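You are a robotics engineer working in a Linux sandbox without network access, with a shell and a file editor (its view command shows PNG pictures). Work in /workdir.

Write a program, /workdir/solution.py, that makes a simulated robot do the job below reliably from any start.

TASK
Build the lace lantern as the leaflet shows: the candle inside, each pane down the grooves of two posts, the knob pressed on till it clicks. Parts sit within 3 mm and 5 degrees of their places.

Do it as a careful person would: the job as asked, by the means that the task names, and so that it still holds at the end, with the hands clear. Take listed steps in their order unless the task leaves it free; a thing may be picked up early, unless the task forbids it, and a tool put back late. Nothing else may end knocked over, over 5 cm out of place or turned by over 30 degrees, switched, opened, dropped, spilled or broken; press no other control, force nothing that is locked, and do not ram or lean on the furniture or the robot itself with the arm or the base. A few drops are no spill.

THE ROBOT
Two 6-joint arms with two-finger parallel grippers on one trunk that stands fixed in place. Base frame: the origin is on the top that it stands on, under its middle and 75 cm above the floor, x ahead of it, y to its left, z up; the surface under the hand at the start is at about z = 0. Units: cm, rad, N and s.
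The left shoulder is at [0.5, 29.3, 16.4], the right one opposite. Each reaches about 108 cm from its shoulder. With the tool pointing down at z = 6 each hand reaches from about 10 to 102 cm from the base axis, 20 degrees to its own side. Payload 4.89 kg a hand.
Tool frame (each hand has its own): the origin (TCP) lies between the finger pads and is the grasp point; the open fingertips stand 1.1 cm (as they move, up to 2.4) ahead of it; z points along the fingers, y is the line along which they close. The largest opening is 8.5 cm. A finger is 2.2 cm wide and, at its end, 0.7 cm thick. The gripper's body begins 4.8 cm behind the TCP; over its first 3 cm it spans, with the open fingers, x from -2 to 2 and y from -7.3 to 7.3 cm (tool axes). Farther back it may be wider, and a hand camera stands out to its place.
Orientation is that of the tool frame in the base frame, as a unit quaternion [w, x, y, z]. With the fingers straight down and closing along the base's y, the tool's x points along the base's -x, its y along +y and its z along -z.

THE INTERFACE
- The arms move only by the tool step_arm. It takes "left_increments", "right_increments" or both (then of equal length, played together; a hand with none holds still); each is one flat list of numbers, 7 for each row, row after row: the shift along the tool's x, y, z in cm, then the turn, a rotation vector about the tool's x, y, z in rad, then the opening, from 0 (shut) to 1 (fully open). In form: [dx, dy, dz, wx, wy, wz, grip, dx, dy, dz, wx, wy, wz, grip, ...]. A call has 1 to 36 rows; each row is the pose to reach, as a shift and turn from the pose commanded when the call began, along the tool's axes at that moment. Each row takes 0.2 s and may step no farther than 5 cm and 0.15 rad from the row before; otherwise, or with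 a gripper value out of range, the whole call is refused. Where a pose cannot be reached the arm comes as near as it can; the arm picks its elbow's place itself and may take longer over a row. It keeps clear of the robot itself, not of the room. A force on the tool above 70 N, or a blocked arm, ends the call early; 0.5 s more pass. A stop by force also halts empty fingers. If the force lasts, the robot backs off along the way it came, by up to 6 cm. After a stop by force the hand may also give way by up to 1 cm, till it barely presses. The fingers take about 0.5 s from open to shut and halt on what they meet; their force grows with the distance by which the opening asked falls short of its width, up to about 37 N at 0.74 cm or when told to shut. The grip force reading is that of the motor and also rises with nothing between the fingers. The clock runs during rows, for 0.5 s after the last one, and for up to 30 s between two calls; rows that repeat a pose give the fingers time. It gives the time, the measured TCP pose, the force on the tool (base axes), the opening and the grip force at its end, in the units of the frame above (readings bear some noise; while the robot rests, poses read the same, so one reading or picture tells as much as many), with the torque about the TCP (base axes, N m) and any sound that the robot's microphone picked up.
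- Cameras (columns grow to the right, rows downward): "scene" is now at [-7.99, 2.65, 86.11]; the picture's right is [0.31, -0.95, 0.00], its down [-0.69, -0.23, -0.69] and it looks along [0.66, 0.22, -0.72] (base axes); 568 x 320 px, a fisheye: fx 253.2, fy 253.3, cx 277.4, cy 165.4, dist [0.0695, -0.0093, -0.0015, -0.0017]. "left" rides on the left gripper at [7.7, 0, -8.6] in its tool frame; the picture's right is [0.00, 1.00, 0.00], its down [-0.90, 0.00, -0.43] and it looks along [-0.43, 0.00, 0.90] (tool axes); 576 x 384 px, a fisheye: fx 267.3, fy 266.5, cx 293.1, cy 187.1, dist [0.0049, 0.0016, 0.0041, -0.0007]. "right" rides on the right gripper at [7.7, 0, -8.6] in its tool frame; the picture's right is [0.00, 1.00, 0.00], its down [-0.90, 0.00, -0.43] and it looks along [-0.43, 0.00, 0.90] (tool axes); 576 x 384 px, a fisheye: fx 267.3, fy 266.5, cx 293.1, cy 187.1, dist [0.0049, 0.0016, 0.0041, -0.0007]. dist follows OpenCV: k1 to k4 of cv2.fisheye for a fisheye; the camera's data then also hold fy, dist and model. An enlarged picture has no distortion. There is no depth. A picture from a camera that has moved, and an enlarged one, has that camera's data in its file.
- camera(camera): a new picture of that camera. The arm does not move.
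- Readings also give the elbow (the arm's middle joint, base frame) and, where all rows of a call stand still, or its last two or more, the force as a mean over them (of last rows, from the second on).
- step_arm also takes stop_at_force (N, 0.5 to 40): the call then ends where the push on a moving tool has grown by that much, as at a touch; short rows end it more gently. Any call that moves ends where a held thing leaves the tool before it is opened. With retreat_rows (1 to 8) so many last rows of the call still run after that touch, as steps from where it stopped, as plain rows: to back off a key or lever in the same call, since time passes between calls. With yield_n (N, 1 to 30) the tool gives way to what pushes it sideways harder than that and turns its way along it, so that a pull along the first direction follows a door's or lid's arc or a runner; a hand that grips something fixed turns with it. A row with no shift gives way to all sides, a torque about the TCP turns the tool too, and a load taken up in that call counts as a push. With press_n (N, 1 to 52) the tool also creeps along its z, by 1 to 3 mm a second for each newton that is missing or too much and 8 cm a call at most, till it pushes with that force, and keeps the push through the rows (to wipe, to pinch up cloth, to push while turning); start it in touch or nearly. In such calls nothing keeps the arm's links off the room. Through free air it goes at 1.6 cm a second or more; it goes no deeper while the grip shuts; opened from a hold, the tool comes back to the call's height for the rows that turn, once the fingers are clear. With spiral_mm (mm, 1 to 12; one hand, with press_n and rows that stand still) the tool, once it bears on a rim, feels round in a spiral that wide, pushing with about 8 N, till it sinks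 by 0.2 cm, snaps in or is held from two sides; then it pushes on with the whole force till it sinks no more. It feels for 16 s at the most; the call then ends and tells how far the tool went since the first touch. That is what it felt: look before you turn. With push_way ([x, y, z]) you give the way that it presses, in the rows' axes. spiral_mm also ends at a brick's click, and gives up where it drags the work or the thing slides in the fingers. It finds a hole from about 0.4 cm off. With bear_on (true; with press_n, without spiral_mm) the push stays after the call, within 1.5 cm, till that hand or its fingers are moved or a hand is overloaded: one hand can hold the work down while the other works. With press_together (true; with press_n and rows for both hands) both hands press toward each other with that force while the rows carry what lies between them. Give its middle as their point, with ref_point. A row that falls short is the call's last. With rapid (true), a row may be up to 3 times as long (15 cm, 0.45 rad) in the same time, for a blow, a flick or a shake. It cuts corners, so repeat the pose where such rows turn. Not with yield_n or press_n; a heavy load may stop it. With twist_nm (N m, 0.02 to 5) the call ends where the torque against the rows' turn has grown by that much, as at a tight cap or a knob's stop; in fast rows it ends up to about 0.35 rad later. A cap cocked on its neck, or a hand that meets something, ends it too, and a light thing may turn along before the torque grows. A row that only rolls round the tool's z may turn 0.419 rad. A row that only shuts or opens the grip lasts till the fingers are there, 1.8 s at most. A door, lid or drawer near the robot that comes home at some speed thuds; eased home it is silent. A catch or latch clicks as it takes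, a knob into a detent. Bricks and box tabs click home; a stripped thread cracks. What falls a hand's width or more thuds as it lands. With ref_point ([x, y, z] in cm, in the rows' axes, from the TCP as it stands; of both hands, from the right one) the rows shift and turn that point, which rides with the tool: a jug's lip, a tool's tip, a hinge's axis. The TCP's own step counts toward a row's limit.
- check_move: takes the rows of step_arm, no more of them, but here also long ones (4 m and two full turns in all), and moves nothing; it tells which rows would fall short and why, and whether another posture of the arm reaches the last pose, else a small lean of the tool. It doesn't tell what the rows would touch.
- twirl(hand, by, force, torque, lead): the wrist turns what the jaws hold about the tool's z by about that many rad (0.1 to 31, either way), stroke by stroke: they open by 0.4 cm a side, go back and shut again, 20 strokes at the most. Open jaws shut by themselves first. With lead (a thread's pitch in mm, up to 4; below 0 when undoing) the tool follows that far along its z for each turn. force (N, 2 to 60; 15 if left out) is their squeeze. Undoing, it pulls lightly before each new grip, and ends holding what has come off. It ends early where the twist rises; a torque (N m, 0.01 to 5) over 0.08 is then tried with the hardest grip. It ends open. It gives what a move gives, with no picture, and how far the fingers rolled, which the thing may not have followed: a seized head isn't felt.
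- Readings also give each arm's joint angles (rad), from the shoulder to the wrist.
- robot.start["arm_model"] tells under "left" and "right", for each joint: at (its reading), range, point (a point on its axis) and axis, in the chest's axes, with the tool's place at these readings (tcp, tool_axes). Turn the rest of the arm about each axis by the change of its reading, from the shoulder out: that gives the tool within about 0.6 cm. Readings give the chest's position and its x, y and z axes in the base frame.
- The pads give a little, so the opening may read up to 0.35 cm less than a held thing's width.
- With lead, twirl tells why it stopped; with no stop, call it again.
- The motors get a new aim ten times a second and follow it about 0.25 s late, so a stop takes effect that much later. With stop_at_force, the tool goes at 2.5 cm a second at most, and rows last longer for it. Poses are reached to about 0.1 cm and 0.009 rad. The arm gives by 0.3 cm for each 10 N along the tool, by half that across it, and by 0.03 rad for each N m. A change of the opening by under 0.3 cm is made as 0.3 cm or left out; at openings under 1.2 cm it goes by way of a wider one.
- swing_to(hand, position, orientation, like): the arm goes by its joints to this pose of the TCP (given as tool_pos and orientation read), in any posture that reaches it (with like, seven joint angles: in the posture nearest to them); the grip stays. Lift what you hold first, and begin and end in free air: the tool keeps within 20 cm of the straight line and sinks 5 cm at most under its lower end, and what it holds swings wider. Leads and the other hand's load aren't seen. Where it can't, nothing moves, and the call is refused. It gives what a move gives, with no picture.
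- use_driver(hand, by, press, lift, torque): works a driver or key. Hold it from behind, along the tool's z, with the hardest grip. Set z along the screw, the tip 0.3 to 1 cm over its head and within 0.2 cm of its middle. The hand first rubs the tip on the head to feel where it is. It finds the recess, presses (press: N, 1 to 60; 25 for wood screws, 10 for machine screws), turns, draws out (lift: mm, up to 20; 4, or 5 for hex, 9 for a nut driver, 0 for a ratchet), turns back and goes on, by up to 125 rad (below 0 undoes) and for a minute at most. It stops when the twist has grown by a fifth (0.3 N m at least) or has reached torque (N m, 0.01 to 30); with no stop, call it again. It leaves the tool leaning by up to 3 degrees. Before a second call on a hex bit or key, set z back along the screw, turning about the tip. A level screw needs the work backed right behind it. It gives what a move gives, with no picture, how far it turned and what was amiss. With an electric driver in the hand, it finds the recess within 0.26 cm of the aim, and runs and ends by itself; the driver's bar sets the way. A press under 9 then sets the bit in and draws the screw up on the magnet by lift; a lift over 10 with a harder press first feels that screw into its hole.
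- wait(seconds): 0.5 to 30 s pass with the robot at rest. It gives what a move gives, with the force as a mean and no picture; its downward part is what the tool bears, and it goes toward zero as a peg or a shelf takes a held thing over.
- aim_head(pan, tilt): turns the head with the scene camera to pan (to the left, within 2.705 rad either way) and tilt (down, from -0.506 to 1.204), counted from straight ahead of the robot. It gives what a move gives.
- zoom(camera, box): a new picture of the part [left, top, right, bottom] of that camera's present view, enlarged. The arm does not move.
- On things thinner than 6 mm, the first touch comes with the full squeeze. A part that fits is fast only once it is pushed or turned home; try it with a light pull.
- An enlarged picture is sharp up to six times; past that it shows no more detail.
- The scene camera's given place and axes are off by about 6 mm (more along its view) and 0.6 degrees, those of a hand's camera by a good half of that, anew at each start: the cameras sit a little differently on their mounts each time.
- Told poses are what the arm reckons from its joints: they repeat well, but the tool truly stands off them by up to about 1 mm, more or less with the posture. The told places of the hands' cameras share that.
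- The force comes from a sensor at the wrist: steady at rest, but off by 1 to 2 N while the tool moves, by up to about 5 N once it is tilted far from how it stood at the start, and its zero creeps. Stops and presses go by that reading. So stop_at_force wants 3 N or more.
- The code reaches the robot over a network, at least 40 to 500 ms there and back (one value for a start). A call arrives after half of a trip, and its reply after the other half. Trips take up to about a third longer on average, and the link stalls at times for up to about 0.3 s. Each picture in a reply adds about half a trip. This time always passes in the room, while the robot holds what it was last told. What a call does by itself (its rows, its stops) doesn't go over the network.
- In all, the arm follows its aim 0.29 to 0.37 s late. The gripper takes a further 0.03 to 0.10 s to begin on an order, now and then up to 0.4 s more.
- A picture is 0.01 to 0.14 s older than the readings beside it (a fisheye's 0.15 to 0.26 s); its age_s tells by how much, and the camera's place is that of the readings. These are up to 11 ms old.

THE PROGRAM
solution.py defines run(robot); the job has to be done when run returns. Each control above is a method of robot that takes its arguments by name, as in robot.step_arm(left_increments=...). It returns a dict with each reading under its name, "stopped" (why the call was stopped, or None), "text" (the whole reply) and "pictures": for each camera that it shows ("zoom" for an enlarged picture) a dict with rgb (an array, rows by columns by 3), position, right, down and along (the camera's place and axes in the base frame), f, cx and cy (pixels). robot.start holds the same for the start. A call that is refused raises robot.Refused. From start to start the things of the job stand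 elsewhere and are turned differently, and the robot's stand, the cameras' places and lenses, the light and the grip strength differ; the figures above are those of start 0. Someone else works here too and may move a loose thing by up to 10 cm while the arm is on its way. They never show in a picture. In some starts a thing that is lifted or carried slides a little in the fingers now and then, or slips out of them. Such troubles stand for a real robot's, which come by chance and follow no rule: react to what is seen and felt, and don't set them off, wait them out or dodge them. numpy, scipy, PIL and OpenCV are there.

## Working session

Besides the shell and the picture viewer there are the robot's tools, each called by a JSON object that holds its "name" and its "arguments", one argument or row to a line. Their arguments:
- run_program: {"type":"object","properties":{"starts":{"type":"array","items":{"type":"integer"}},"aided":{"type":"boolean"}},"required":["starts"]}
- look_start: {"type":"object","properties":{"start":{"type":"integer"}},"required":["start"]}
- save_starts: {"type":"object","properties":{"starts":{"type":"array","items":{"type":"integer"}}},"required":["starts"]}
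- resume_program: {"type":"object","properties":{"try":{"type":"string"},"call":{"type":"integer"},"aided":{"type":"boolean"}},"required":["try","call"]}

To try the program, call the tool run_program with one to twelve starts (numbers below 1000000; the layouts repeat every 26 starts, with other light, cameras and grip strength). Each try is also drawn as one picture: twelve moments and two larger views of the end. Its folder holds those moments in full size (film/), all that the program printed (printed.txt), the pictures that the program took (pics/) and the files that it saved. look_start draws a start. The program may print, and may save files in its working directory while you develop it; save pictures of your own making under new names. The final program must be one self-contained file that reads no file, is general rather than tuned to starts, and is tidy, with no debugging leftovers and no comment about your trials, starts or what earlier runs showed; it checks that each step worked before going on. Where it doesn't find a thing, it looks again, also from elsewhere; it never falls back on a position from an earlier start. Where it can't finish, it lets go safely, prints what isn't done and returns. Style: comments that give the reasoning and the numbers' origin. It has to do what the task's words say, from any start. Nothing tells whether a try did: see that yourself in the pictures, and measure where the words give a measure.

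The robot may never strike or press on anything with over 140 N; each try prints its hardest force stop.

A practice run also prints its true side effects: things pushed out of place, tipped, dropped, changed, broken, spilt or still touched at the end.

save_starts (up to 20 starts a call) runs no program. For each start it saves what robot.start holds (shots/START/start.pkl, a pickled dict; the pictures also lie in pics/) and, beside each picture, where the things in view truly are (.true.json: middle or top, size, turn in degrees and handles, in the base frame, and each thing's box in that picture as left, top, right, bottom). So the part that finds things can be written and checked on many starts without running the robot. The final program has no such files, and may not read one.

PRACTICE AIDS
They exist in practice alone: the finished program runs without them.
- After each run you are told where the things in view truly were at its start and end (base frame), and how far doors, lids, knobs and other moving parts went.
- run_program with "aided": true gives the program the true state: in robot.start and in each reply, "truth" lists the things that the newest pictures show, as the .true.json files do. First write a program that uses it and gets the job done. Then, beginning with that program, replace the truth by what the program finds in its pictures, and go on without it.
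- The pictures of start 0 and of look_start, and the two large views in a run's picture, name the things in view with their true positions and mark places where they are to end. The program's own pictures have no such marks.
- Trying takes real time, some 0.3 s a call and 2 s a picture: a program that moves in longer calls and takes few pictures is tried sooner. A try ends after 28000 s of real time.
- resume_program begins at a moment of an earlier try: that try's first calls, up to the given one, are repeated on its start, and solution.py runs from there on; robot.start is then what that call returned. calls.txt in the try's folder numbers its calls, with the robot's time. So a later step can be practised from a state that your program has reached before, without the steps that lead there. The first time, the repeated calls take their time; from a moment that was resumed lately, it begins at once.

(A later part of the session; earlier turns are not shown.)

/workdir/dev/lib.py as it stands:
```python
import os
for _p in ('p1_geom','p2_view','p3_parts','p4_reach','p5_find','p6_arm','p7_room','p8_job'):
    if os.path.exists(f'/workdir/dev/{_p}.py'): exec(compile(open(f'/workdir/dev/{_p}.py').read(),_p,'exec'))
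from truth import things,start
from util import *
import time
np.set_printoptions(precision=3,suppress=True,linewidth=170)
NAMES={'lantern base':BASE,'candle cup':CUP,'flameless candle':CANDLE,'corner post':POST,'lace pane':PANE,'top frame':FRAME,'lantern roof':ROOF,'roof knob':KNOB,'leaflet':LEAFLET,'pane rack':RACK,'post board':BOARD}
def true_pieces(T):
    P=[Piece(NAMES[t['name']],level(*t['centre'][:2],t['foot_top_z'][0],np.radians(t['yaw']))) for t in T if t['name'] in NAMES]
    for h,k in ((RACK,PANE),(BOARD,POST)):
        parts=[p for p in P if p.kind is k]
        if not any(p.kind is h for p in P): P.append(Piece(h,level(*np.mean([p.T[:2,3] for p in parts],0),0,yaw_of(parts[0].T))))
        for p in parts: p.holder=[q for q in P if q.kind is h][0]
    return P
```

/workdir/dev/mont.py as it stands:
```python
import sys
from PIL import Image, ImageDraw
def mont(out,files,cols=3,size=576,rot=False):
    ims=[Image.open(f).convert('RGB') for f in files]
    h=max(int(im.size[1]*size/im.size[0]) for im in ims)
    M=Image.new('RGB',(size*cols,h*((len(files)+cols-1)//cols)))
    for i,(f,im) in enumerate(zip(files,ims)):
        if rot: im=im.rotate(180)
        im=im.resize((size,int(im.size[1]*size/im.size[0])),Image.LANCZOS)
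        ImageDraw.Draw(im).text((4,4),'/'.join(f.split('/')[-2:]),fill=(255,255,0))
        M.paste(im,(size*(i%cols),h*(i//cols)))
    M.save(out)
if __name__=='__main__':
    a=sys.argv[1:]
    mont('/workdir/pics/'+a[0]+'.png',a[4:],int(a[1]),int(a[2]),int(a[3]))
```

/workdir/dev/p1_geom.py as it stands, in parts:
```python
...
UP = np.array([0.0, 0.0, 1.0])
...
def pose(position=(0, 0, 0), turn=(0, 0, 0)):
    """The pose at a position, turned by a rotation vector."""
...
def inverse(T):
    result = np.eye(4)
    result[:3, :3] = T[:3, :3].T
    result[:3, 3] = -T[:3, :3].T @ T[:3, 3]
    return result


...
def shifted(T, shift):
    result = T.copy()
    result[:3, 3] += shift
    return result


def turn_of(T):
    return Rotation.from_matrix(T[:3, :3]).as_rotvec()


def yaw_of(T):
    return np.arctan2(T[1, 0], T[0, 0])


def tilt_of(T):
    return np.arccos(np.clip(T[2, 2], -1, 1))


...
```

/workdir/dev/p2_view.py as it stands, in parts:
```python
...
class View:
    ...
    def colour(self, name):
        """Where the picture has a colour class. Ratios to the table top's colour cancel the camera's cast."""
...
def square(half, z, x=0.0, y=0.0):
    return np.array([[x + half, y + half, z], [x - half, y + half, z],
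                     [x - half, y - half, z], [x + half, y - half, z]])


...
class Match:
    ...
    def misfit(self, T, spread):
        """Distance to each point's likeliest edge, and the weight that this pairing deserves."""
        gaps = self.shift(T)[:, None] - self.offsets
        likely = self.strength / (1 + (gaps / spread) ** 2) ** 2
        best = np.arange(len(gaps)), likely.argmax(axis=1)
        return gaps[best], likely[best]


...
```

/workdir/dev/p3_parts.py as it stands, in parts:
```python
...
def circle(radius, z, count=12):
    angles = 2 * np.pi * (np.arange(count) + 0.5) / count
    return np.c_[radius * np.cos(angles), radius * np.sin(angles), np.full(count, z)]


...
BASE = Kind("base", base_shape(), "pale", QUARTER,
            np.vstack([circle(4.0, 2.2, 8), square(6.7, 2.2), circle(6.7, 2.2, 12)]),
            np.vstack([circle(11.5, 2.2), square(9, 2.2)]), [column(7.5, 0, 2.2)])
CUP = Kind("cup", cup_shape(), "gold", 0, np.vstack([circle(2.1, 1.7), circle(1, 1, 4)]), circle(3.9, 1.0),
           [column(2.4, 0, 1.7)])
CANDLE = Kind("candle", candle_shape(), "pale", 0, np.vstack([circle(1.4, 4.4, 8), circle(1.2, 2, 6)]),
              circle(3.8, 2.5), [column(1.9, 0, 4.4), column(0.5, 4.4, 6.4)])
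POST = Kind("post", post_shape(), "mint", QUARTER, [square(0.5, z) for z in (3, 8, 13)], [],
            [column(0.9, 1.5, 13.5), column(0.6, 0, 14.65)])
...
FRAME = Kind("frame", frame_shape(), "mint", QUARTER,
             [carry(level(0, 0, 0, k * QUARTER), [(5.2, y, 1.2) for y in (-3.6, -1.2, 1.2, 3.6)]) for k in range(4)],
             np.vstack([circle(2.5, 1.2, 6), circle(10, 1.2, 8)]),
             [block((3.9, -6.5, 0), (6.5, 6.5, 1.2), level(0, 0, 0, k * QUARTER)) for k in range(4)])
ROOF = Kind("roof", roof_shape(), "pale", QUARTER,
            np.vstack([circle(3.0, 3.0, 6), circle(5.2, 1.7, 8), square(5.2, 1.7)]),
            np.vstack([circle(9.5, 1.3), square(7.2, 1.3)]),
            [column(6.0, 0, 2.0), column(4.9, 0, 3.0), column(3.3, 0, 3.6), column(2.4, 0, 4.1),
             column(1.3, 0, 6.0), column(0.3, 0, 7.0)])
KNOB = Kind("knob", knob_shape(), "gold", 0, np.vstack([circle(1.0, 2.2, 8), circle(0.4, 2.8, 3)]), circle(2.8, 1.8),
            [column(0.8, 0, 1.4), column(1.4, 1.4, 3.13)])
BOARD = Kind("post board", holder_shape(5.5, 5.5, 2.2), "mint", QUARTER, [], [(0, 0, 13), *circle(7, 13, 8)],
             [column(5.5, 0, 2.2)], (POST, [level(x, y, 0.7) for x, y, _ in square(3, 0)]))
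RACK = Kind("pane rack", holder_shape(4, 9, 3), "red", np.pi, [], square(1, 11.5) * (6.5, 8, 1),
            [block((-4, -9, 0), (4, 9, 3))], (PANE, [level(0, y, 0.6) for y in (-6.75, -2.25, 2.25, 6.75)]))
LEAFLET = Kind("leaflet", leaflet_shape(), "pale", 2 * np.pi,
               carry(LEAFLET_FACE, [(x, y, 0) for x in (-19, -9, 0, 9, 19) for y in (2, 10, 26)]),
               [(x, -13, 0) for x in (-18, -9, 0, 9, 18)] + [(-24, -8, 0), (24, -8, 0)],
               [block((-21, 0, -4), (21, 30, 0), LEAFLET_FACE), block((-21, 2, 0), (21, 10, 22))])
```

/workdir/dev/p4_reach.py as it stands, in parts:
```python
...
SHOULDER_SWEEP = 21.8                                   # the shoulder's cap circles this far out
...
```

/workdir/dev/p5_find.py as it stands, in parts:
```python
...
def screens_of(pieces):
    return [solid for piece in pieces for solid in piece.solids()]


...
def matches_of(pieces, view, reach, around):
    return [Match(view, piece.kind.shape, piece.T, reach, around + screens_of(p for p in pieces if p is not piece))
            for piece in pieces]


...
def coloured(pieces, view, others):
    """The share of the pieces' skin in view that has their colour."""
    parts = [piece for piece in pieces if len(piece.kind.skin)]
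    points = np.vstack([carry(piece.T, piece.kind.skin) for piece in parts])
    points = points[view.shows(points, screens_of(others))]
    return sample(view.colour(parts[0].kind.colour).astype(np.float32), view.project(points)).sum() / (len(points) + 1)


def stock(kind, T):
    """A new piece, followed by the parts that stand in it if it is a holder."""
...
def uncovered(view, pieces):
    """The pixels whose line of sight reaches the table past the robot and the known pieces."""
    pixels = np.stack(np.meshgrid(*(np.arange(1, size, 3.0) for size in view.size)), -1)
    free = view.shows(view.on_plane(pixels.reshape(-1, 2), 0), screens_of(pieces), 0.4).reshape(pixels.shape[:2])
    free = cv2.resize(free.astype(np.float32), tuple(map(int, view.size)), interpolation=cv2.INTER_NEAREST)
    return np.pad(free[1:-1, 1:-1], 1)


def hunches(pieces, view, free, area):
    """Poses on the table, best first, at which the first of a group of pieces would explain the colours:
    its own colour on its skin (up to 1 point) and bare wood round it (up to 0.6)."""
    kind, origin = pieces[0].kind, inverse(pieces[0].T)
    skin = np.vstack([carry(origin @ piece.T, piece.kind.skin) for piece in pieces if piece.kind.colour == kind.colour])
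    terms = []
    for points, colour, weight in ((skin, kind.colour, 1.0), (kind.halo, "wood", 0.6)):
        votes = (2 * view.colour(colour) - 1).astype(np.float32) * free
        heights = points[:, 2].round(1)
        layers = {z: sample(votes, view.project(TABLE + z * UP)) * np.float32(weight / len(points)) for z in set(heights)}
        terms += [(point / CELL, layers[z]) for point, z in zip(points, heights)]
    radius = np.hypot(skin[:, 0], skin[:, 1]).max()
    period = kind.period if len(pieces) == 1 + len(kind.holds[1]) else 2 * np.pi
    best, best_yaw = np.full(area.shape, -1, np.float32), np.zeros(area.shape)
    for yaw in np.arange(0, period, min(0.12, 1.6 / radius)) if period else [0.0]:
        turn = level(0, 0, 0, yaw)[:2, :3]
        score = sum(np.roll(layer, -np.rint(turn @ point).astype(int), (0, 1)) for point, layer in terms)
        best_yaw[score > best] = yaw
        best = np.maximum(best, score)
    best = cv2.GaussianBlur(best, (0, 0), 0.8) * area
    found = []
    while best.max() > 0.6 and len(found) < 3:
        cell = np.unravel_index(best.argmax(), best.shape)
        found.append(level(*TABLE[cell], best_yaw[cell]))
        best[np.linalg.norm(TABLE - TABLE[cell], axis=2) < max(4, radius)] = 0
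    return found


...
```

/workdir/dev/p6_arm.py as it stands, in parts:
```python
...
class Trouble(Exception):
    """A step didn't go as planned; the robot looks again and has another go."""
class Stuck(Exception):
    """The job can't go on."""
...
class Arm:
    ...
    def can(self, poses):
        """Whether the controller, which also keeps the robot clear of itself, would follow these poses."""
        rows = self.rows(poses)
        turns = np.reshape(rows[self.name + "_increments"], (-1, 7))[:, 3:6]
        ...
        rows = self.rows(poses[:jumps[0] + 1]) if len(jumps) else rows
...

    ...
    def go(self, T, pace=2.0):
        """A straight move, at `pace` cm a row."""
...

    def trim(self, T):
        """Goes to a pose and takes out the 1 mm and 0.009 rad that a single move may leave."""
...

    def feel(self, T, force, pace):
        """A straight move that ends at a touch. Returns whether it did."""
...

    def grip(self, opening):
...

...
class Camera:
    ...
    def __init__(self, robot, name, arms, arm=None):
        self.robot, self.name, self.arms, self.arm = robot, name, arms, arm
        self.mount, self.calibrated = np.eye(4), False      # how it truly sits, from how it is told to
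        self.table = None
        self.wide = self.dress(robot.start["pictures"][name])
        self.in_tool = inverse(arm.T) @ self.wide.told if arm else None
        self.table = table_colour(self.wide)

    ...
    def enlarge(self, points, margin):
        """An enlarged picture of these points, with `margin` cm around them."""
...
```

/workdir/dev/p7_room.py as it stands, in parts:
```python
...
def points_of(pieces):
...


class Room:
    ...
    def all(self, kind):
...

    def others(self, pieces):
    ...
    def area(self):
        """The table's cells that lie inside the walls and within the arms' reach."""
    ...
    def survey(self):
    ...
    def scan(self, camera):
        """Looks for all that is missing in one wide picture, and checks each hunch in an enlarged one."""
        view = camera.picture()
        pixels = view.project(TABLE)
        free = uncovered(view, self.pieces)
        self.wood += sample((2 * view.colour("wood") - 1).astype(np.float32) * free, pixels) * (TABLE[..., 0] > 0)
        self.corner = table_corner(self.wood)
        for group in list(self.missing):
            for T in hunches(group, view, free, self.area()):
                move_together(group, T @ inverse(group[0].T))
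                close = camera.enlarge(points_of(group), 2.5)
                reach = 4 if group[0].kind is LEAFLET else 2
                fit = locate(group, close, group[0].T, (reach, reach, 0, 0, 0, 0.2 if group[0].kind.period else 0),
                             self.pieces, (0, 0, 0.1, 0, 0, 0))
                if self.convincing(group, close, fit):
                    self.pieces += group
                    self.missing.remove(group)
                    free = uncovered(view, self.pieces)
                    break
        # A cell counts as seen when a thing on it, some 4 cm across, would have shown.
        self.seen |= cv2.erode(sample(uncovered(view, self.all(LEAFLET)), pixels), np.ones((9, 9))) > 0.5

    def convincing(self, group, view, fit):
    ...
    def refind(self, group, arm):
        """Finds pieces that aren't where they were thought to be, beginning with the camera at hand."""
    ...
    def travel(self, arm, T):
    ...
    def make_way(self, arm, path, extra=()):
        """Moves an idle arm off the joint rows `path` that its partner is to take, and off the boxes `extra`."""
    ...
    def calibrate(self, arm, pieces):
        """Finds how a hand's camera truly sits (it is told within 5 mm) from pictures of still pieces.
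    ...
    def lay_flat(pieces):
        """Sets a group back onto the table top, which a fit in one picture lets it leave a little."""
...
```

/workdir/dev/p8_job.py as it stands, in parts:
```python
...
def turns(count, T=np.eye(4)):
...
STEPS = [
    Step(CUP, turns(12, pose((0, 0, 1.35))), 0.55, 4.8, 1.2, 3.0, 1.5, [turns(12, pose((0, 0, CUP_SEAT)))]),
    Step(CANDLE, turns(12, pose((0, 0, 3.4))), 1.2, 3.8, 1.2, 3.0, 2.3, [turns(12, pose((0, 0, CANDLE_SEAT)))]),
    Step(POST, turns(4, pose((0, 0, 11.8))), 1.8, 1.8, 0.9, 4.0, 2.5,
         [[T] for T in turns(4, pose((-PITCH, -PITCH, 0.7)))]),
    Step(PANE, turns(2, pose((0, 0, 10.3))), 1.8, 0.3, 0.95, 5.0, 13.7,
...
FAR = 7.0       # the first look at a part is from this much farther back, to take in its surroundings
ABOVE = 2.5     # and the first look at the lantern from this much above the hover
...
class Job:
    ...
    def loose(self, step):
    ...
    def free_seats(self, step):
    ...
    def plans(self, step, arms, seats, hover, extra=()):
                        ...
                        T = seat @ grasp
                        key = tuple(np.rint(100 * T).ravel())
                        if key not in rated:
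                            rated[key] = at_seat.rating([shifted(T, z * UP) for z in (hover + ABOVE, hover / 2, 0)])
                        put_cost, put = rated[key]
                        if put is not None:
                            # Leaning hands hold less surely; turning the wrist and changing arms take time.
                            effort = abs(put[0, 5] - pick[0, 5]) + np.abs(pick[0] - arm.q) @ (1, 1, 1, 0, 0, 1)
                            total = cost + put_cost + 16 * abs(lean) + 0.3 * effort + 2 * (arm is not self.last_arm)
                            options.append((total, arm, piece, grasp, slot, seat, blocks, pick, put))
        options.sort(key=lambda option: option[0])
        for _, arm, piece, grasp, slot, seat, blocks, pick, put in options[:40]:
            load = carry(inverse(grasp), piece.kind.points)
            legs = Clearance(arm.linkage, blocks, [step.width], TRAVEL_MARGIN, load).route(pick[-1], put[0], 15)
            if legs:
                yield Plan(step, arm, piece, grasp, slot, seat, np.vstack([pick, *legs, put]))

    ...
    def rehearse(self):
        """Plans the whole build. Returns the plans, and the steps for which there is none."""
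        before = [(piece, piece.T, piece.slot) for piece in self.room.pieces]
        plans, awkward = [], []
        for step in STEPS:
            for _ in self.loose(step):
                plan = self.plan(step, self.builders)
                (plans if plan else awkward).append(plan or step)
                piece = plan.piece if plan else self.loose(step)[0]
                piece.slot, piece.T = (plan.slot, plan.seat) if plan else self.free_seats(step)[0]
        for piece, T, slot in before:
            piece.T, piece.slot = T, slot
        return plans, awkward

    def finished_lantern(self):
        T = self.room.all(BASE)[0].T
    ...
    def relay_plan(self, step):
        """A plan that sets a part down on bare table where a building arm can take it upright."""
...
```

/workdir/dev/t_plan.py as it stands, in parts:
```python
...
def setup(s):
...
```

```bash
cd /workdir/dev; sed -i 's/        self.table = table_colour(self.wide)/        self.table = self.wide.table = table_colour(self.wide)/' p6_arm.py; python3 t_plan.py
```

```text
0 [ 84. -57.] 10 lr cuR0.25 caR poL poL poL poL paL paL paL paL frL roR knL 2s
1 [ 88. -59.] 12 lr cuR0.25 caR poR poL poR poR paL paL paL paL frL roR knL 2s
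2 [ 84. -63.] 11 lr cuR caR poL poL poL poL paR paL paL paL frL roR knR 2s
3 [ 80. -59.] 10 l cuL0.25 caL0.25 poL poL poL0.25 poL0.25 paL paL paL0.25 paL0.50 frL roL0.25 knL 1s
4 [ 87. -58.] 11 lr cuR0.25 caR poR poL poR poL paR paL paL paL frL roR knL0.25 2s
5 [ 89. -67.] 11 lr cuR caL poL poL poL poL paR paR paR paR frL roR knR 2s
6 [ 90. -69.] 11 l caL poL poL poL poL paL paL paL paL frL knL0.25 | cup [9.3 3.8] -> right [ 41. -10.] lean 0.50 | roof [ 30.1 -59. ] -> right [26.  27.5] lean 0.00 6s
7 [ 86. -59.] 10 lr cuR caR poL poL poL poL paL paL paL paL frL roR knL 2s
8 [ 91. -70.] 11 l cuL caL poL poL poL poL paL paL paL paL frL roL0.50 knL0.25 1s
9 [ 85. -64.] 11 lr cuR0.25 caR poL poL poL poR paL paL paR paR frL roR knR0.50 2s
10 [ 86. -57.] 11 lr cuR caL poR poR poR poL paL paL paL paL frL roR knR 2s
11 [ 81. -61.] 11 lr cuR0.25 caL poL poL poL poR paL paL paL paL frL roR knR0.25 2s
12 [ 83. -64.] 10 lr cuR caR poL poR poL poL paL paL paR paR frL roR knL 2s
13 [ 85. -52.] 11 lr cuR0.25 caL poL poR poL poR paL paL paL paL frL roR0.25 knL 2s
14 [ 87. -64.] 11 lr cuR caL poL poR poL poR paR paR paR paL frL roR knL0.25 2s
15 [ 87. -57.] 12 l cuL caL poL poL poL poL0.25 paL paL paL paL frL roL0.50 knL0.50 1s
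16 [ 83. -57.] 11 lr cuL0.25 caL0.25 poL poR poR poR paL paL paL paL frL roR knL 2s
17 [ 85. -66.] 10 lr cuR caR poL poL poL poR paL paL paR paR frL roR knR0.25 2s
18 [ 86. -57.] 11 lr cuR caL poR poL poL poR paL paL paL paL frL roR knR0.25 2s
19 [ 80. -58.] 12 lr cuR caR poL poL poL poL paL paL paL paL frR roR knL0.50 2s
20 [ 86. -57.] 12 lr cuR caR poL poR poL poL paL paL paL paL frL roR knR 2s
21 [ 83. -57.] 10 lr cuR0.25 caL poL poR poL poR paL paL paL paR frL roR knL 2s
22 [ 88. -66.] 11 l cuL caL poL poL poL poL paL paL paL paL frL roL0.50 knL0.50 1s
23 [ 85. -55.] 12 lr cuR caR poR poR poR poR paL paL paL paL frR roR knL 2s
24 [ 81. -63.] 11 lr cuL caR poR poR poR poR paL paL paL paL frL roR knR0.25 2s
25 [ 76. -58.] 10 lr cuL caR0.50 poR poR poR poL paL paL paR paR frL roL knR 2s
```

```bash
cd /workdir/dev; python3 - <<'EOF'
s=open('p8_job.py').read()
s=s.replace("+ 2 * (arm is not self.last_arm)","+ 4 * (arm is not self.last_arm)")
s=s.replace('''                piece.slot, piece.T = (plan.slot, plan.seat) if plan else self.free_seats(step)[0]
        for piece, T, slot in before:
            piece.T, piece.slot = T, slot
''','''                piece.slot, piece.T = (plan.slot, plan.seat) if plan else self.free_seats(step)[0]
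                self.last_arm = plan.arm if plan else self.last_arm
        for piece, T, slot in before:
            piece.T, piece.slot = T, slot
        self.last_arm = last_arm
''').replace('''        plans, awkward = [], []
''','''        plans, awkward, last_arm = [], [], self.last_arm
''')
s+='''
    # ---- looking closely

    def inspect(self, arm, pieces, reach):
        """Measures pieces at rest with a hand's camera. If they have gone, finds them anew."""
        room = self.room
        view = arm.camera.enlarge(points_of(pieces), reach + 0.5)
        turn = min(reach / 10, 0.15) if pieces[0].kind.period else 0
        fit = locate(pieces, view, pieces[0].T, (reach, reach, 0, 0, 0, turn), room.others(pieces))
        if not room.convincing(pieces, view, fit):
            room.refind(room.group(pieces[0]), arm)
            raise Trouble(f"the {pieces[0].kind.name} isn't where it was")
        return view

    def face(self, post, view):
        """Turns a post's pose by the quarters that bring its grooves where the picture shows them."""
        first, fits = post.T, []
        for T in turns(4):
            post.T = first @ T
            fits.append((locate([post], view, post.T, (0.1, 0.1, 0, 0, 0, 0), self.room.others([post]),
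                                (0, 0, 0, 0, 0, 0.03)), post.T))
        post.T = max(fits, key=lambda fit: fit[0])[1]

    def sight(self, plan, reach):
        """Measures the lantern and the part in the hand in one picture, so that the camera's errors cancel."""
        room, arm, piece = self.room, plan.arm, plan.piece
        lantern = room.lantern()
        view = arm.camera.enlarge(points_of(lantern + [piece]), 1.0)
        # Between the pads a part can slide and swing, but it stays flat against them.
        pinch = arm.T @ pose((0, 0, plan.step.reach))
        held = locate([piece], view, pinch, (0.4, 0, 0.9, 0, 0.12, 0), lantern, (0, 0.1, 0, 0.02, 0, 0.05))
        if held < 0.35:
            raise Trouble(f"the {piece.kind.name} doesn't show in the hand")
        arm.hold = inverse(arm.T) @ piece.T
        fit = locate(lantern, view, lantern[0].T, (reach, reach, 0, 0, 0, reach / 20), room.others(lantern))
        if fit < 0.3:
            raise Trouble("the lantern isn't where it was")

    # ---- handling

    def fetch(self, plan, replan):
        """Takes up a part. `replan` chooses the grasp again once the part has been seen from near by."""
        room, arm, step = self.room, plan.arm, plan.step
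        room.make_way(arm.partner, plan.path)
        arm.opening = step.opening
        room.travel(arm, plan.piece.T @ plan.grasp @ pose((0, 0, -step.back - FAR)))
        group = room.group(plan.piece)
        view = self.inspect(arm, group, 2.0)
        for post in (piece for piece in group if piece.kind is POST):
            self.face(post, view)
        plan = replan(arm)
        if plan is None:
            raise Trouble(f"the {step.kind.name} needs another plan")
        piece = plan.piece
        room.make_way(arm.partner, plan.path)
        room.travel(arm, piece.T @ plan.grasp @ pose((0, 0, -step.back)))
        self.inspect(arm, [piece], 0.6)

        T = piece.T @ plan.grasp
        arm.trim(T @ pose((0, 0, -step.back + 1)))
        if arm.feel(T, 8, 0.5):
            arm.go(T @ pose((0, 0, -step.back)))
            raise Trouble(f"the fingers met something on their way to the {step.kind.name}")
        arm.trim(T)
        arm.grip(0.0)
        # The pads give by up to 0.35 cm.
        if not step.width - min(0.45, 0.7 * step.width) < arm.width < step.width + 0.3:
            arm.grip(step.opening)
            arm.go(T @ pose((0, 0, -step.back)))
            raise Trouble(f"the fingers missed the {step.kind.name}")
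        arm.load, arm.hold, arm.held_width = piece, inverse(plan.grasp), arm.width
        piece.holder = None
        arm.go(shifted(arm.T, step.rise * UP), 0.8)
        return plan

    def release(self, plan):
        arm = plan.arm
        arm.load = None
        arm.grip(plan.step.opening)
        arm.go(arm.T @ pose((0, 0, -plan.step.back - 1)), 1.2)

    def set_down(self, plan):
        arm = plan.arm
        self.room.travel(arm, shifted(plan.seat, (1.5 + ABOVE) * UP) @ inverse(arm.hold))
        arm.feel(shifted(plan.seat, -0.5 * UP) @ inverse(arm.hold), 4, 0.25)
        self.release(plan)
        Room.lay_flat([plan.piece])

    def build_in(self, plan):
        room, arm, step, piece = self.room, plan.arm, plan.step, plan.piece
        base = room.all(BASE)[0]
        seat = inverse(base.T) @ plan.seat

        def over(height):
            return shifted(base.T @ seat, height * UP) @ inverse(arm.hold)

        room.travel(arm, over(step.hover + ABOVE))
        self.sight(plan, 1.0)
        for attempt in range(4):
            arm.trim(over(step.hover))
            self.sight(plan, 0.3)
            arm.trim(over(step.hover - 0.2))
            touched = arm.feel(over(max(step.hover - 2.5, 0) or -0.4), 6, 0.2)
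            if not touched and step.hover > 2.5:
                touched = arm.feel(over(0.7), 8, 0.45) or arm.feel(over(-0.4), 6, 0.2)
            proud = piece.T[2, 3] - seat[2, 3]
            print(f"   touched {touched} proud {proud:.2f} off {(inverse(base.T @ seat) @ piece.T)[:2, 3].round(2)} force {arm.force} {arm.reply['text'][:300]!r}")
            if step.kind is KNOB:
                arm.feel(over(-1.2), 32, 0.08)
                print(f"   pressed {piece.T[2, 3] - seat[2, 3]:.2f}", arm.reply["text"])
                break
            if proud < 0.3:
                break
            arm.go(over(step.hover), 0.5)
        self.release(plan)
        piece.T, piece.slot = base.T @ seat, plan.slot

    # ---- the whole

    def ready(self, arm, piece):
        """Calibrates a camera before its first use."""
        if not arm.camera.calibrated:
            self.room.calibrate(arm, self.room.lantern() if arm in self.builders else [piece])
        self.last_arm = arm

    def relay(self, step):
        plan = self.relay_plan(step)
        if plan is None:
            raise Stuck(f"no arm can bring the {step.kind.name} to the lantern")
        self.ready(plan.arm, plan.piece)
        seats = [(None, plan.seat @ T) for T in turns(12)]
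        self.set_down(self.fetch(plan, lambda arm: next(self.plans(step, [arm], seats, 1.5), None)))

    def place(self, step):
        plan = self.plan(step, self.builders)
        if plan is None:
            return self.relay(step)
        if not plan.arm.camera.calibrated:
            return self.ready(plan.arm, plan.piece)
        self.last_arm = plan.arm
        self.build_in(self.fetch(plan, lambda arm: self.plan(step, [arm])))

    def persist(self, action, step):
        for attempt in range(5):
            try:
                return action(step)
            except Trouble as trouble:
                print(f"Trying again: {trouble}.")
                if any(arm.load for arm in self.room.arms):
                    raise Stuck(str(trouble))
        raise Stuck(f"five tries at the {step.kind.name} failed")

    def prepare(self):
        """An arm whose shoulder would sweep through the lantern doesn't build. It hands over what the
        other can't reach, and stands aside while it still can."""
        room = self.room
        middle = room.all(BASE)[0].T[:2, 3]
        self.builders = [arm for arm in room.arms if np.linalg.norm(middle - arm.linkage.root[:2]) > SHOULDER_SWEEP + 10.5]
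        plans, awkward = self.rehearse()
        for step in awkward:
            self.persist(self.relay, step)
        plans = self.rehearse()[0] if awkward else plans
        for arm in room.arms:
            if arm not in self.builders:
                room.make_way(arm, np.vstack([plan.path for plan in plans]), self.finished_lantern())

    def run(self):
        self.room.survey()
        self.prepare()
        for step in STEPS:
            while self.loose(step):
                self.persist(self.place, step)


def run(robot):
    job = Job(robot)
    try:
        job.run()
        print("The lantern is built.")
    except (Stuck, Trouble) as reason:
        print(f"Not done: {reason}.")
'''
open('p8_job.py','w').write(s)
EOF
cat > p9_debug.py <<'EOF'


# ---- DEBUG
import time as _time, traceback as _tb, pickle as _pk
np.set_printoptions(precision=2, suppress=True, linewidth=170)
_S = {"n": 0, "clock": 0, "t0": _time.time(), "calls": 0, "pics": 0}
def _fmt(T): return f"[{T[0,3]:.2f} {T[1,3]:.2f} {T[2,3]:.2f} yaw {np.degrees(yaw_of(T)):.1f} tilt {np.degrees(min(tilt_of(T),np.pi-tilt_of(T))):.1f}]"
def _log(*a): print(f"{_S['clock']:6.1f} c{_S['calls']}", *a)
_locate = locate
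def locate(pieces, view, frame, reach, others=(), slack=None):
    before = pieces[0].T
    fit = _locate(pieces, view, frame, reach, others, slack)
    d = inverse(frame) @ pieces[0].T @ inverse(before) @ frame
    if reach[0] > 0.11:
        _S["n"] += 1
        col = coloured(pieces, view, [p for p in others if p not in pieces])
        _log(f"  loc#{_S['n']} p{_S['pics']} {pieces[0].kind.name}x{len(pieces)} fit {fit:.2f} col {col:.2f} d {d[:3,3]} {1000*turn_of(d).round(3)} -> {_fmt(pieces[0].T)}")
        im = view.rgb[:, :, ::-1].copy()
        for m, p in zip(matches_of(pieces, view, 3, screens_of(others)), pieces):
            for u, w in zip(m.pixels, m.misfit(p.T, 1.5)[1]):
                cv2.circle(im, (int(u[0] * 8), int(u[1] * 8)), 10, (0, 255, 0) if w > 0.3 else (0, 0, 255), -1, cv2.LINE_AA, 3)
        cv2.imwrite(f"L{_S['n']:03d}.jpg", im)
    else:
        _log(f"  face {np.degrees(yaw_of(pieces[0].T)):.0f} {fit:.2f}")
    return fit
def _wrap(cls, name, show):
    inner = getattr(cls, name)
    def outer(self, *a, **k):
        _log(name, show(self, *a, **k))
        return inner(self, *a, **k)
    setattr(cls, name, outer)
_wrap(Job, "fetch", lambda s, p, r: f"{p.step.kind.name} {p.arm.name} {_fmt(p.piece.T @ p.grasp)}")
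_wrap(Job, "build_in", lambda s, p: f"{p.step.kind.name} {p.arm.name} slot {p.slot} width {p.arm.width} {_fmt(p.seat @ p.grasp)}")
_wrap(Job, "set_down", lambda s, p: f"{p.step.kind.name} {_fmt(p.seat)}")
_wrap(Room, "scan", lambda s, c: f"{c.name} missing {[g[0].kind.name for g in s.missing]}")
_wrap(Room, "calibrate", lambda s, a, p: a.name)
_cal = Room.calibrate
def _c(self, arm, pieces):
    _cal(self, arm, pieces); _log("mount", arm.camera.mount[:3, 3], 1000 * turn_of(arm.camera.mount), _fmt(pieces[0].T))
Room.calibrate = _c
_trim = Arm.trim
def _t(self, T):
    c = _S["calls"]; _trim(self, T); off = inverse(self.T) @ T
    _log(f"  trim {_S['calls'] - c} calls, left {off[:3,3]} {1000 * turn_of(off)}")
Arm.trim = _t
class _Spy:
    def __init__(self, robot): self._r = robot; self.start = robot.start; self.Refused = robot.Refused
    def __getattr__(self, name):
        f = getattr(self._r, name)
        def g(**k):
            r = f(**k); _S["calls"] += 1; _S["clock"] = r.get("clock", _S["clock"]); _S["pics"] += len(r.get("pictures") or {})
            if r.get("stopped"): _log("  STOP", r["stopped"])
            if name == "check_move" and "fall short" in r["text"]: _log("  CHECK", r["text"][:300])
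            extra = {a: b for a, b in r.items() if "sound" in a or "hear" in a}
            if extra: _log("  SOUND", extra)
            return r
        return g
_run = run
def run(robot):
    try: _run(_Spy(robot))
    except Exception: print(_tb.format_exc())
    _log("END real", round(_time.time() - _S["t0"]), "cpu", round(_time.process_time()), "pics", _S["pics"])
EOF
cat > build.sh <<'EOF'
#!/bin/bash
cd /workdir/dev
cat p0_head.py p1_geom.py p2_view.py p3_parts.py p4_reach.py p5_find.py p6_arm.py p7_room.py p8_job.py > /workdir/solution.py
if [ "$1" != final ]; then cat p9_debug.py >> /workdir/solution.py; fi
python3 -c "import ast;ast.parse(open('/workdir/solution.py').read())"; wc -l /workdir/solution.py
EOF
chmod +x build.sh; echo '"""Builds the lace lantern."""' > p0_head.py; ./build.sh
```

```text
1715 /workdir/solution.py
```

{"name": "run_program", "arguments": {
  "starts": [2]
}}

```text
start 2: the program ran to its end; ended at 28 s after 24 calls; force stops 0; side effects: none; picture: runs/008_start2/film.png
truly, at the start (base frame, cm): lantern base middle [30.5, -11.3, 1.1], turned -79.0 degrees; candle cup middle [24.2, 26.6, 0.9], turned 2.0 degrees; flameless candle middle [12.9, 27.2, 3.2], turned 18.0 degrees; corner post middle [16.6, 12.0, 8.0], turned -107.0 degrees; lace pane middle [26.5, -30.1, 6.6], turned -79.0 degrees; corner post middle [22.3, 10.3, 8.0], turned -17.0 degrees; lace pane middle [30.9, -29.3, 6.6], turned -79.0 degrees; corner post middle [14.8, 6.3, 8.0], turned -107.0 degrees; lace pane middle [35.3, -28.4, 6.6], turned -79.0 degrees; corner post middle [20.6, 4.5, 8.0], turned 163.0 degrees; lace pane middle [39.7, -27.6, 6.6], turned -79.0 degrees; top frame middle [39.4, 11.0, 0.6], turned -77.0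 degrees; lantern roof middle [32.4, -54.4, 3.5], turned -127.0 degrees; roof knob middle [7.9, -17.0, 1.6], turned -172.0 degrees; leaflet middle [62.2, -13.8, 13.3], turned -75.0 degrees; pane rack middle [33.1, -28.9, 1.5], turned -79.0 degrees
truly, at the end (base frame, cm): lantern base middle [30.5, -11.3, 1.1], turned -79.0 degrees; candle cup middle [24.2, 26.6, 0.9], turned 2.0 degrees; flameless candle middle [12.9, 27.2, 3.2], turned 18.0 degrees; corner post middle [16.6, 12.0, 8.0], turned -107.0 degrees; lace pane middle [26.5, -30.1, 6.6], turned -79.0 degrees; corner post middle [22.3, 10.3, 8.0], turned -17.0 degrees; lace pane middle [30.9, -29.3, 6.6], turned -79.0 degrees; corner post middle [14.8, 6.3, 8.0], turned -107.0 degrees; lace pane middle [35.3, -28.4, 6.6], turned -79.0 degrees; corner post middle [20.6, 4.5, 8.0], turned 163.0 degrees; lace pane middle [39.7, -27.6, 6.6], turned -79.0 degrees; top frame middle [39.4, 11.0, 0.6], turned -77.0 degrees; lantern roof middle [32.4, -54.4, 3.5], turned -127.0 degrees; roof knob middle [7.9, -17.0, 1.6], turned -172.0 degrees; pane rack middle [33.1, -28.9, 1.5], turned -79.0 degrees; post board middle [18.6, 8.3, 1.1], turned -107.0 degrees
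   1.3 c1 scan scene missing ['leaflet', 'base', 'frame', 'pane rack', 'post board', 'roof', 'candle', 'cup', 'knob']
   1.3 c3   loc#1 p2 leafletx1 fit 0.55 col 0.93 d [-1.21 -1.46 -0.07] [ 0.  0. 10.] -> [60.78 -13.20 -0.07 yaw -74.8 tilt 0.0]
   1.3 c4   loc#2 p3 basex1 fit 0.70 col 0.84 d [-0.01 -0.13 -0.53] [  0.   0. -44.] -> [29.53 -11.13 -0.53 yaw 11.2 tilt 0.0]
   1.3 c5   loc#3 p4 framex1 fit 0.54 col 0.94 d [ 0.26  0.05 -0.24] [  0.   0. 227.] -> [38.26 11.05 -0.24 yaw 13.0 tilt 0.0]
   1.3 c6   loc#4 p5 pane rackx5 fit 0.50 col 0.96 d [-1.61  0.91 -0.34] [  0.   0. 208.] -> [32.08 -28.60 -0.34 yaw 101.3 tilt 0.0]
   1.3 c7   loc#5 p6 roofx1 fit 0.31 col 0.95 d [ 0.24 -0.28  0.  ] [  0.   0. -45.] -> [-8.20 -49.21 0.00 yaw 11.2 tilt 0.0]
   1.3 c8   loc#6 p7 roofx1 fit 0.17 col 0.95 d [ 0.3  -1.45 -0.  ] [  0.   0. 204.] -> [-5.54 -62.71 -0.00 yaw 101.1 tilt 0.0]
   1.3 c9   loc#7 p8 roofx1 fit 0.15 col 0.95 d [-0.89 -0.35  0.  ] [ 0.  0. 78.] -> [-16.84 -50.95 0.00 yaw 11.3 tilt 0.0]
   1.3 c10   loc#8 p9 candlex1 fit 0.66 col 0.87 d [-0.14 -0.27 -0.07] [0. 0. 0.] -> [11.86 27.23 -0.07 yaw 0.0 tilt 0.0]
   1.3 c11   loc#9 p10 cupx1 fit 0.69 col 0.94 d [ 0.07  0.06 -0.09] [0. 0. 0.] -> [23.07 26.56 -0.09 yaw 0.0 tilt 0.0]
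  11.4 c13 scan left missing ['post board', 'roof', 'knob']
  11.4 c15   loc#10 p12 roofx1 fit 0.76 col 0.95 d [ 0.18 -0.01  0.18] [ 0.  0. 81.] -> [32.63 -54.37 0.18 yaw 52.7 tilt 0.0]
  11.4 c16   loc#11 p13 knobx1 fit 0.51 col 0.75 d [ 0.12 -0.1  -0.04] [0. 0. 0.] -> [8.12 -17.10 -0.04 yaw 0.0 tilt 0.0]
  19.9 c18 scan left missing ['post board']
  19.9 c19 scan scene missing ['post board']
  26.5 c22 scan left missing ['post board']
  26.5 c24   loc#12 p17 post boardx5 fit 0.48 col 0.89 d [ 0.36 -0.18  0.22] [  0.   0. -45.] -> [18.76 8.30 0.22 yaw 73.0 tilt 0.0]
Not done: no arm can bring the frame to the lantern.
  26.5 c24 END real 29 cpu 13 pics 17
```

```bash
cd /workdir/dev; wc -l p?_*.py; python3 - <<'EOF'
s=open('p7_room.py').read()
s=s.replace('''                    self.pieces += group
''','''                    self.lay_flat(group)
                    self.pieces += group
''')
open('p7_room.py','w').write(s)
s=open('p3_parts.py').read()
s=s.replace('[square(0.5, z) for z in (3, 8, 13)], [],','[(0, 0, z) for z in (4, 6.5, 9, 11.5)], [],')
s=s.replace('[(0, 0, 13), *circle(7, 13, 8)],','[(0, 0, 7), *circle(7.5, 7, 8)],')
open('p3_parts.py','w').write(s)
s=open('p5_find.py').read()
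s=s.replace('''        votes = (2 * view.colour(colour) - 1).astype(np.float32) * free
''','''        # Thin things are only a few pixels wide, and their fringes take on a mixed colour.
        votes = (2 * cv2.dilate(view.colour(colour).astype(np.float32), np.ones((3, 3))) - 1) * free
''')
open('p5_find.py','w').write(s)
s=open('p9_debug.py').read()
s=s.replace('''def _log(*a): print(f"{_S['clock']:6.1f} c{_S['calls']}", *a)''','''_print = print
def _log(*a):
    with open("log.txt", "a") as f: _print(f"{_S['clock']:6.1f} c{_S['calls']}", *a, file=f)
def print(*a):
    _log(*a)
    if not str(a[0]).startswith(" "): _print(*a)''')
s=s.replace('''    _log("END real"''','''    print("END real"''')
open('p9_debug.py','w').write(s)
EOF
cat > t_seed.py <<'EOF'
exec(open('/workdir/dev/t_plan.py').read().split("if __name__")[0])
for s in range(26):
    J,R=setup(s); v=R.head.wide; P=R.pieces; known=[]; out=f'{s}'
    for k in (LEAFLET,BASE,FRAME,RACK,BOARD,ROOF,CANDLE,CUP,KNOB):
        H=hunches(stock(k,np.eye(4)),v,uncovered(v,known),R.area())
        tr=[p for p in P if p.kind is k]
        hit=[np.linalg.norm(T[:2,3]-tr[0].T[:2,3])<3 for T in H]
        out+=f' {k.name[-5:]}:'+''.join('*' if h else '-' for h in hit).ljust(3)
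        if any(hit): known+=R.group(tr[0]) if k not in (RACK,BOARD) else tr+[p for p in P if p.holder is tr[0]]
    print(out)
EOF
python3 t_seed.py; ./build.sh
```

```text
    1 p0_head.py
   72 p1_geom.py
  269 p2_view.py
  204 p3_parts.py
  199 p4_reach.py
  170 p5_find.py
  171 p6_arm.py
  247 p7_room.py
  320 p8_job.py
   62 p9_debug.py
 1715 total
0 aflet:*-- base:*-- frame:*    rack:*-  board:*-  roof:*-- andle:-*- cup:-*- knob:*- 
1 aflet:*-- base:*-- frame:*    rack:*-- board:*-  roof:*-- andle:*-- cup:*   knob:   
2 aflet:*-- base:*-- frame:*-   rack:*-  board:*-  roof:--- andle:*-- cup:*   knob:-  
3 aflet:--- base:--- frame:*    rack:--- board:    roof:*-- andle:--- cup:--  knob:*--
4 aflet:*-- base:*-- frame:*    rack:*-- board:*   roof:*-- andle:*-- cup:*-  knob:*- 
5 aflet:*-- base:*-- frame:*-   rack:*-- board:*-- roof:*-- andle:--- cup:    knob:   
6 aflet:*-- base:*-- frame:*--  rack:*-- board:*-  roof:--- andle:*-- cup:    knob:   
7 aflet:*-- base:*-- frame:*-   rack:*-- board:*-- roof:*-- andle:*-- cup:*   knob:*- 
8 aflet:*-- base:*-- frame:*-   rack:*-- board:*-- roof:--- andle:--- cup:*   knob:-  
9 aflet:*-- base:*-- frame:*    rack:*-- board:*   roof:*-- andle:--- cup:*   knob:   
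10 aflet:--- base:*-- frame:*    rack:*-- board:    roof:*-- andle:*-- cup:*-  knob:*- 
11 aflet:*-- base:*-- frame:*    rack:*-- board:    roof:*-- andle:*-- cup:*-  knob:*  
12 aflet:*-- base:--* frame:*-   rack:*-  board:*-  roof:*-- andle:--- cup:*-  knob:*- 
13 aflet:*-- base:*-- frame:*    rack:*-- board:    roof:--- andle:*-- cup:*-- knob:*--
14 aflet:*-- base:*-- frame:*-   rack:*-- board:*-- roof:*-- andle:--- cup:*   knob:-  
15 aflet:*-- base:*-- frame:*-   rack:*-- board:*-  roof:*-- andle:*-- cup:*   knob:-  
16 aflet:*-- base:*-- frame:*-   rack:*-  board:*-- roof:*-- andle:--- cup:*   knob:   
17 aflet:*-- base:*-- frame:*-   rack:*-- board:*-  roof:--- andle:*-- cup:*   knob:   
18 aflet:--- base:--- frame:*-   rack:*-  board:*-  roof:*-- andle:--- cup:*-  knob:-- 
19 aflet:*-- base:*-  frame:*    rack:*-- board:    roof:*-  andle:*-- cup:-   knob:-- 
20 aflet:*-- base:*-- frame:*    rack:*-- board:    roof:*-- andle:--- cup:*-  knob:*  
21 aflet:*-- base:--- frame:*-   rack:*   board:    roof:*-- andle:--- cup:*-  knob:*  
22 aflet:*-- base:*-- frame:*    rack:--- board:*-- roof:*-- andle:*-- cup:-   knob:*  
23 aflet:*-- base:*-- frame:*-   rack:*-- board:*-- roof:*-  andle:--- cup:*-- knob:*--
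24 aflet:*-- base:--* frame:*-   rack:*-- board:-*  roof:*-- andle:--- cup:    knob:   
25 aflet:*-- base:--- frame:*-   rack:    board:*-  roof:*-- andle:--- cup:--* knob:*--
1722 /workdir/solution.py
```

{"name": "run_program", "arguments": {
  "starts": [2]
}}

```text
start 2: the program ran to its end; ended at 77 s after 71 calls; force stops 0; side effects: none; picture: runs/009_start2/film.png
truly, at the start (base frame, cm): lantern base middle [30.5, -11.3, 1.1], turned -79.0 degrees; candle cup middle [24.2, 26.6, 0.9], turned 2.0 degrees; flameless candle middle [12.9, 27.2, 3.2], turned 18.0 degrees; corner post middle [16.6, 12.0, 8.0], turned -107.0 degrees; lace pane middle [26.5, -30.1, 6.6], turned -79.0 degrees; corner post middle [22.3, 10.3, 8.0], turned -17.0 degrees; lace pane middle [30.9, -29.3, 6.6], turned -79.0 degrees; corner post middle [14.8, 6.3, 8.0], turned -107.0 degrees; lace pane middle [35.3, -28.4, 6.6], turned -79.0 degrees; corner post middle [20.6, 4.5, 8.0], turned 163.0 degrees; lace pane middle [39.7, -27.6, 6.6], turned -79.0 degrees; top frame middle [39.4, 11.0, 0.6], turned -77.0 degrees; lantern roof middle [32.4, -54.4, 3.5], turned -127.0 degrees; roof knob middle [7.9, -17.0, 1.6], turned -172.0 degrees; leaflet middle [62.2, -13.8, 13.3], turned -75.0 degrees; pane rack middle [33.1, -28.9, 1.5], turned -79.0 degrees
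truly, at the end (base frame, cm): lantern base middle [30.5, -11.3, 1.1], turned -79.0 degrees; candle cup middle [24.2, 26.6, 0.9], turned 2.0 degrees; flameless candle middle [12.9, 27.2, 3.2], turned 18.0 degrees; corner post middle [16.6, 12.0, 8.0], turned -107.0 degrees; lace pane middle [26.5, -30.1, 6.6], turned -79.0 degrees; corner post middle [22.3, 10.3, 8.0], turned -17.0 degrees; lace pane middle [30.9, -29.3, 6.6], turned -79.0 degrees; corner post middle [14.8, 6.3, 8.0], turned -107.0 degrees; lace pane middle [35.3, -28.4, 6.6], turned -79.0 degrees; corner post middle [20.6, 4.5, 8.0], turned 163.0 degrees; lace pane middle [39.7, -27.6, 6.6], turned -79.0 degrees; top frame middle [39.4, 11.0, 0.6], turned -77.0 degrees; lantern roof middle [32.4, -54.4, 3.5], turned -127.0 degrees; roof knob middle [7.9, -17.0, 1.6], turned -172.0 degrees; post board middle [18.6, 8.3, 1.1], turned -107.0 degrees; pink spool middle [25.9, 57.1, 1.1], turned -79.0 degrees
Trying again: the cup isn't where it was.
Trying again: the cup isn't where it was.
Trying again: the cup isn't where it was.
Trying again: the cup isn't where it was.
Trying again: the cup isn't where it was.
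Not done: five tries at the cup failed.
END real 51 cpu 11 pics 38
```

```bash
cd /workdir/runs/009_start2; sed -n 1,200p log.txt | cut -c1-150 | tail -32; cat > /workdir/dev/L.sh <<'EOF'
#!/bin/bash
# L.sh run cols size n n n
d=$(ls -d /workdir/runs/$1*); c=$2; s=$3; shift 3
python3 /workdir/dev/mont.py m1 $c $s 0 $(for n in "$@"; do printf "$d/L%03d.jpg " $n; done)
EOF
chmod +x /workdir/dev/L.sh; /workdir/dev/L.sh 009 4 440 14 15 16 17 18 19 20 21
```

```text
  35.5 c29 fetch cup right [23.07 26.56 2.90 yaw 120.0 tilt 0.0]
  42.9 c34   loc#17 p19 cupx1 fit 0.59 col 0.88 d [ 1.15 -0.08  0.  ] [0. 0. 0.] -> [24.22 26.48 0.00 yaw 0.0 tilt 0.0]
  45.7 c37   loc#18 p20 cupx1 fit 0.41 col 0.88 d [ 0.01 -0.02  0.  ] [0. 0. 0.] -> [24.23 26.46 0.00 yaw 0.0 tilt 0.0]
  45.7 c37 scan right missing ['cup']
  45.7 c39   loc#19 p22 cupx1 fit 0.62 col 0.88 d [0.2  0.   0.08] [0. 0. 0.] -> [24.20 26.50 0.08 yaw 0.0 tilt 0.0]
  45.7 c39 Trying again: the cup isn't where it was.
  45.7 c39 fetch cup right [24.20 26.50 2.90 yaw 120.0 tilt 0.0]
  50.2 c42   loc#20 p23 cupx1 fit 0.59 col 0.88 d [ 0.01 -0.03  0.  ] [0. 0. 0.] -> [24.20 26.47 0.00 yaw 0.0 tilt 0.0]
  53.0 c45   loc#21 p24 cupx1 fit 0.42 col 0.88 d [ 0.03 -0.01  0.  ] [0. 0. 0.] -> [24.23 26.47 0.00 yaw 0.0 tilt 0.0]
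  53.0 c45 scan right missing ['cup']
  53.0 c47   loc#22 p26 cupx1 fit 0.63 col 0.89 d [0.19 0.01 0.08] [0. 0. 0.] -> [24.19 26.51 0.08 yaw 0.0 tilt 0.0]
  53.0 c47 Trying again: the cup isn't where it was.
  53.0 c47 fetch cup right [24.19 26.51 2.90 yaw 120.0 tilt 0.0]
  57.6 c50   loc#23 p27 cupx1 fit 0.59 col 0.88 d [ 0.01 -0.03  0.  ] [0. 0. 0.] -> [24.20 26.48 0.00 yaw 0.0 tilt 0.0]
  60.5 c53   loc#24 p28 cupx1 fit 0.41 col 0.88 d [ 0.01 -0.01  0.  ] [0. 0. 0.] -> [24.21 26.47 0.00 yaw 0.0 tilt 0.0]
  60.5 c53 scan right missing ['cup']
  60.5 c55   loc#25 p30 cupx1 fit 0.62 col 0.88 d [0.17 0.   0.1 ] [0. 0. 0.] -> [24.17 26.50 0.10 yaw 0.0 tilt 0.0]
  60.5 c55 Trying again: the cup isn't where it was.
  60.5 c55 fetch cup right [24.17 26.50 2.90 yaw 120.0 tilt 0.0]
  64.9 c58   loc#26 p31 cupx1 fit 0.60 col 0.88 d [ 0.05 -0.02  0.  ] [0. 0. 0.] -> [24.22 26.48 0.00 yaw 0.0 tilt 0.0]
  67.8 c61   loc#27 p32 cupx1 fit 0.42 col 0.88 d [ 0.03 -0.04  0.  ] [0. 0. 0.] -> [24.25 26.45 0.00 yaw 0.0 tilt 0.0]
  67.8 c61 scan right missing ['cup']
  67.8 c63   loc#28 p34 cupx1 fit 0.63 col 0.88 d [ 0.21 -0.02  0.08] [0. 0. 0.] -> [24.21 26.48 0.08 yaw 0.0 tilt 0.0]
  67.8 c63 Trying again: the cup isn't where it was.
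  67.8 c63 fetch cup right [24.21 26.48 2.90 yaw 120.0 tilt 0.0]
  72.3 c66   loc#29 p35 cupx1 fit 0.56 col 0.88 d [ 0.   -0.01  0.  ] [0. 0. 0.] -> [24.21 26.47 0.00 yaw 0.0 tilt 0.0]
  75.2 c69   loc#30 p36 cupx1 fit 0.39 col 0.88 d [0.03 0.   0.  ] [0. 0. 0.] -> [24.24 26.47 0.00 yaw 0.0 tilt 0.0]
  75.2 c69 scan right missing ['cup']
  75.2 c71   loc#31 p38 cupx1 fit 0.61 col 0.90 d [0.21 0.   0.09] [0. 0. 0.] -> [24.21 26.50 0.09 yaw 0.0 tilt 0.0]
  75.2 c71 Trying again: the cup isn't where it was.
  75.2 c71 Not done: five tries at the cup failed.
  75.2 c71 END real 51 cpu 11 pics 38
```

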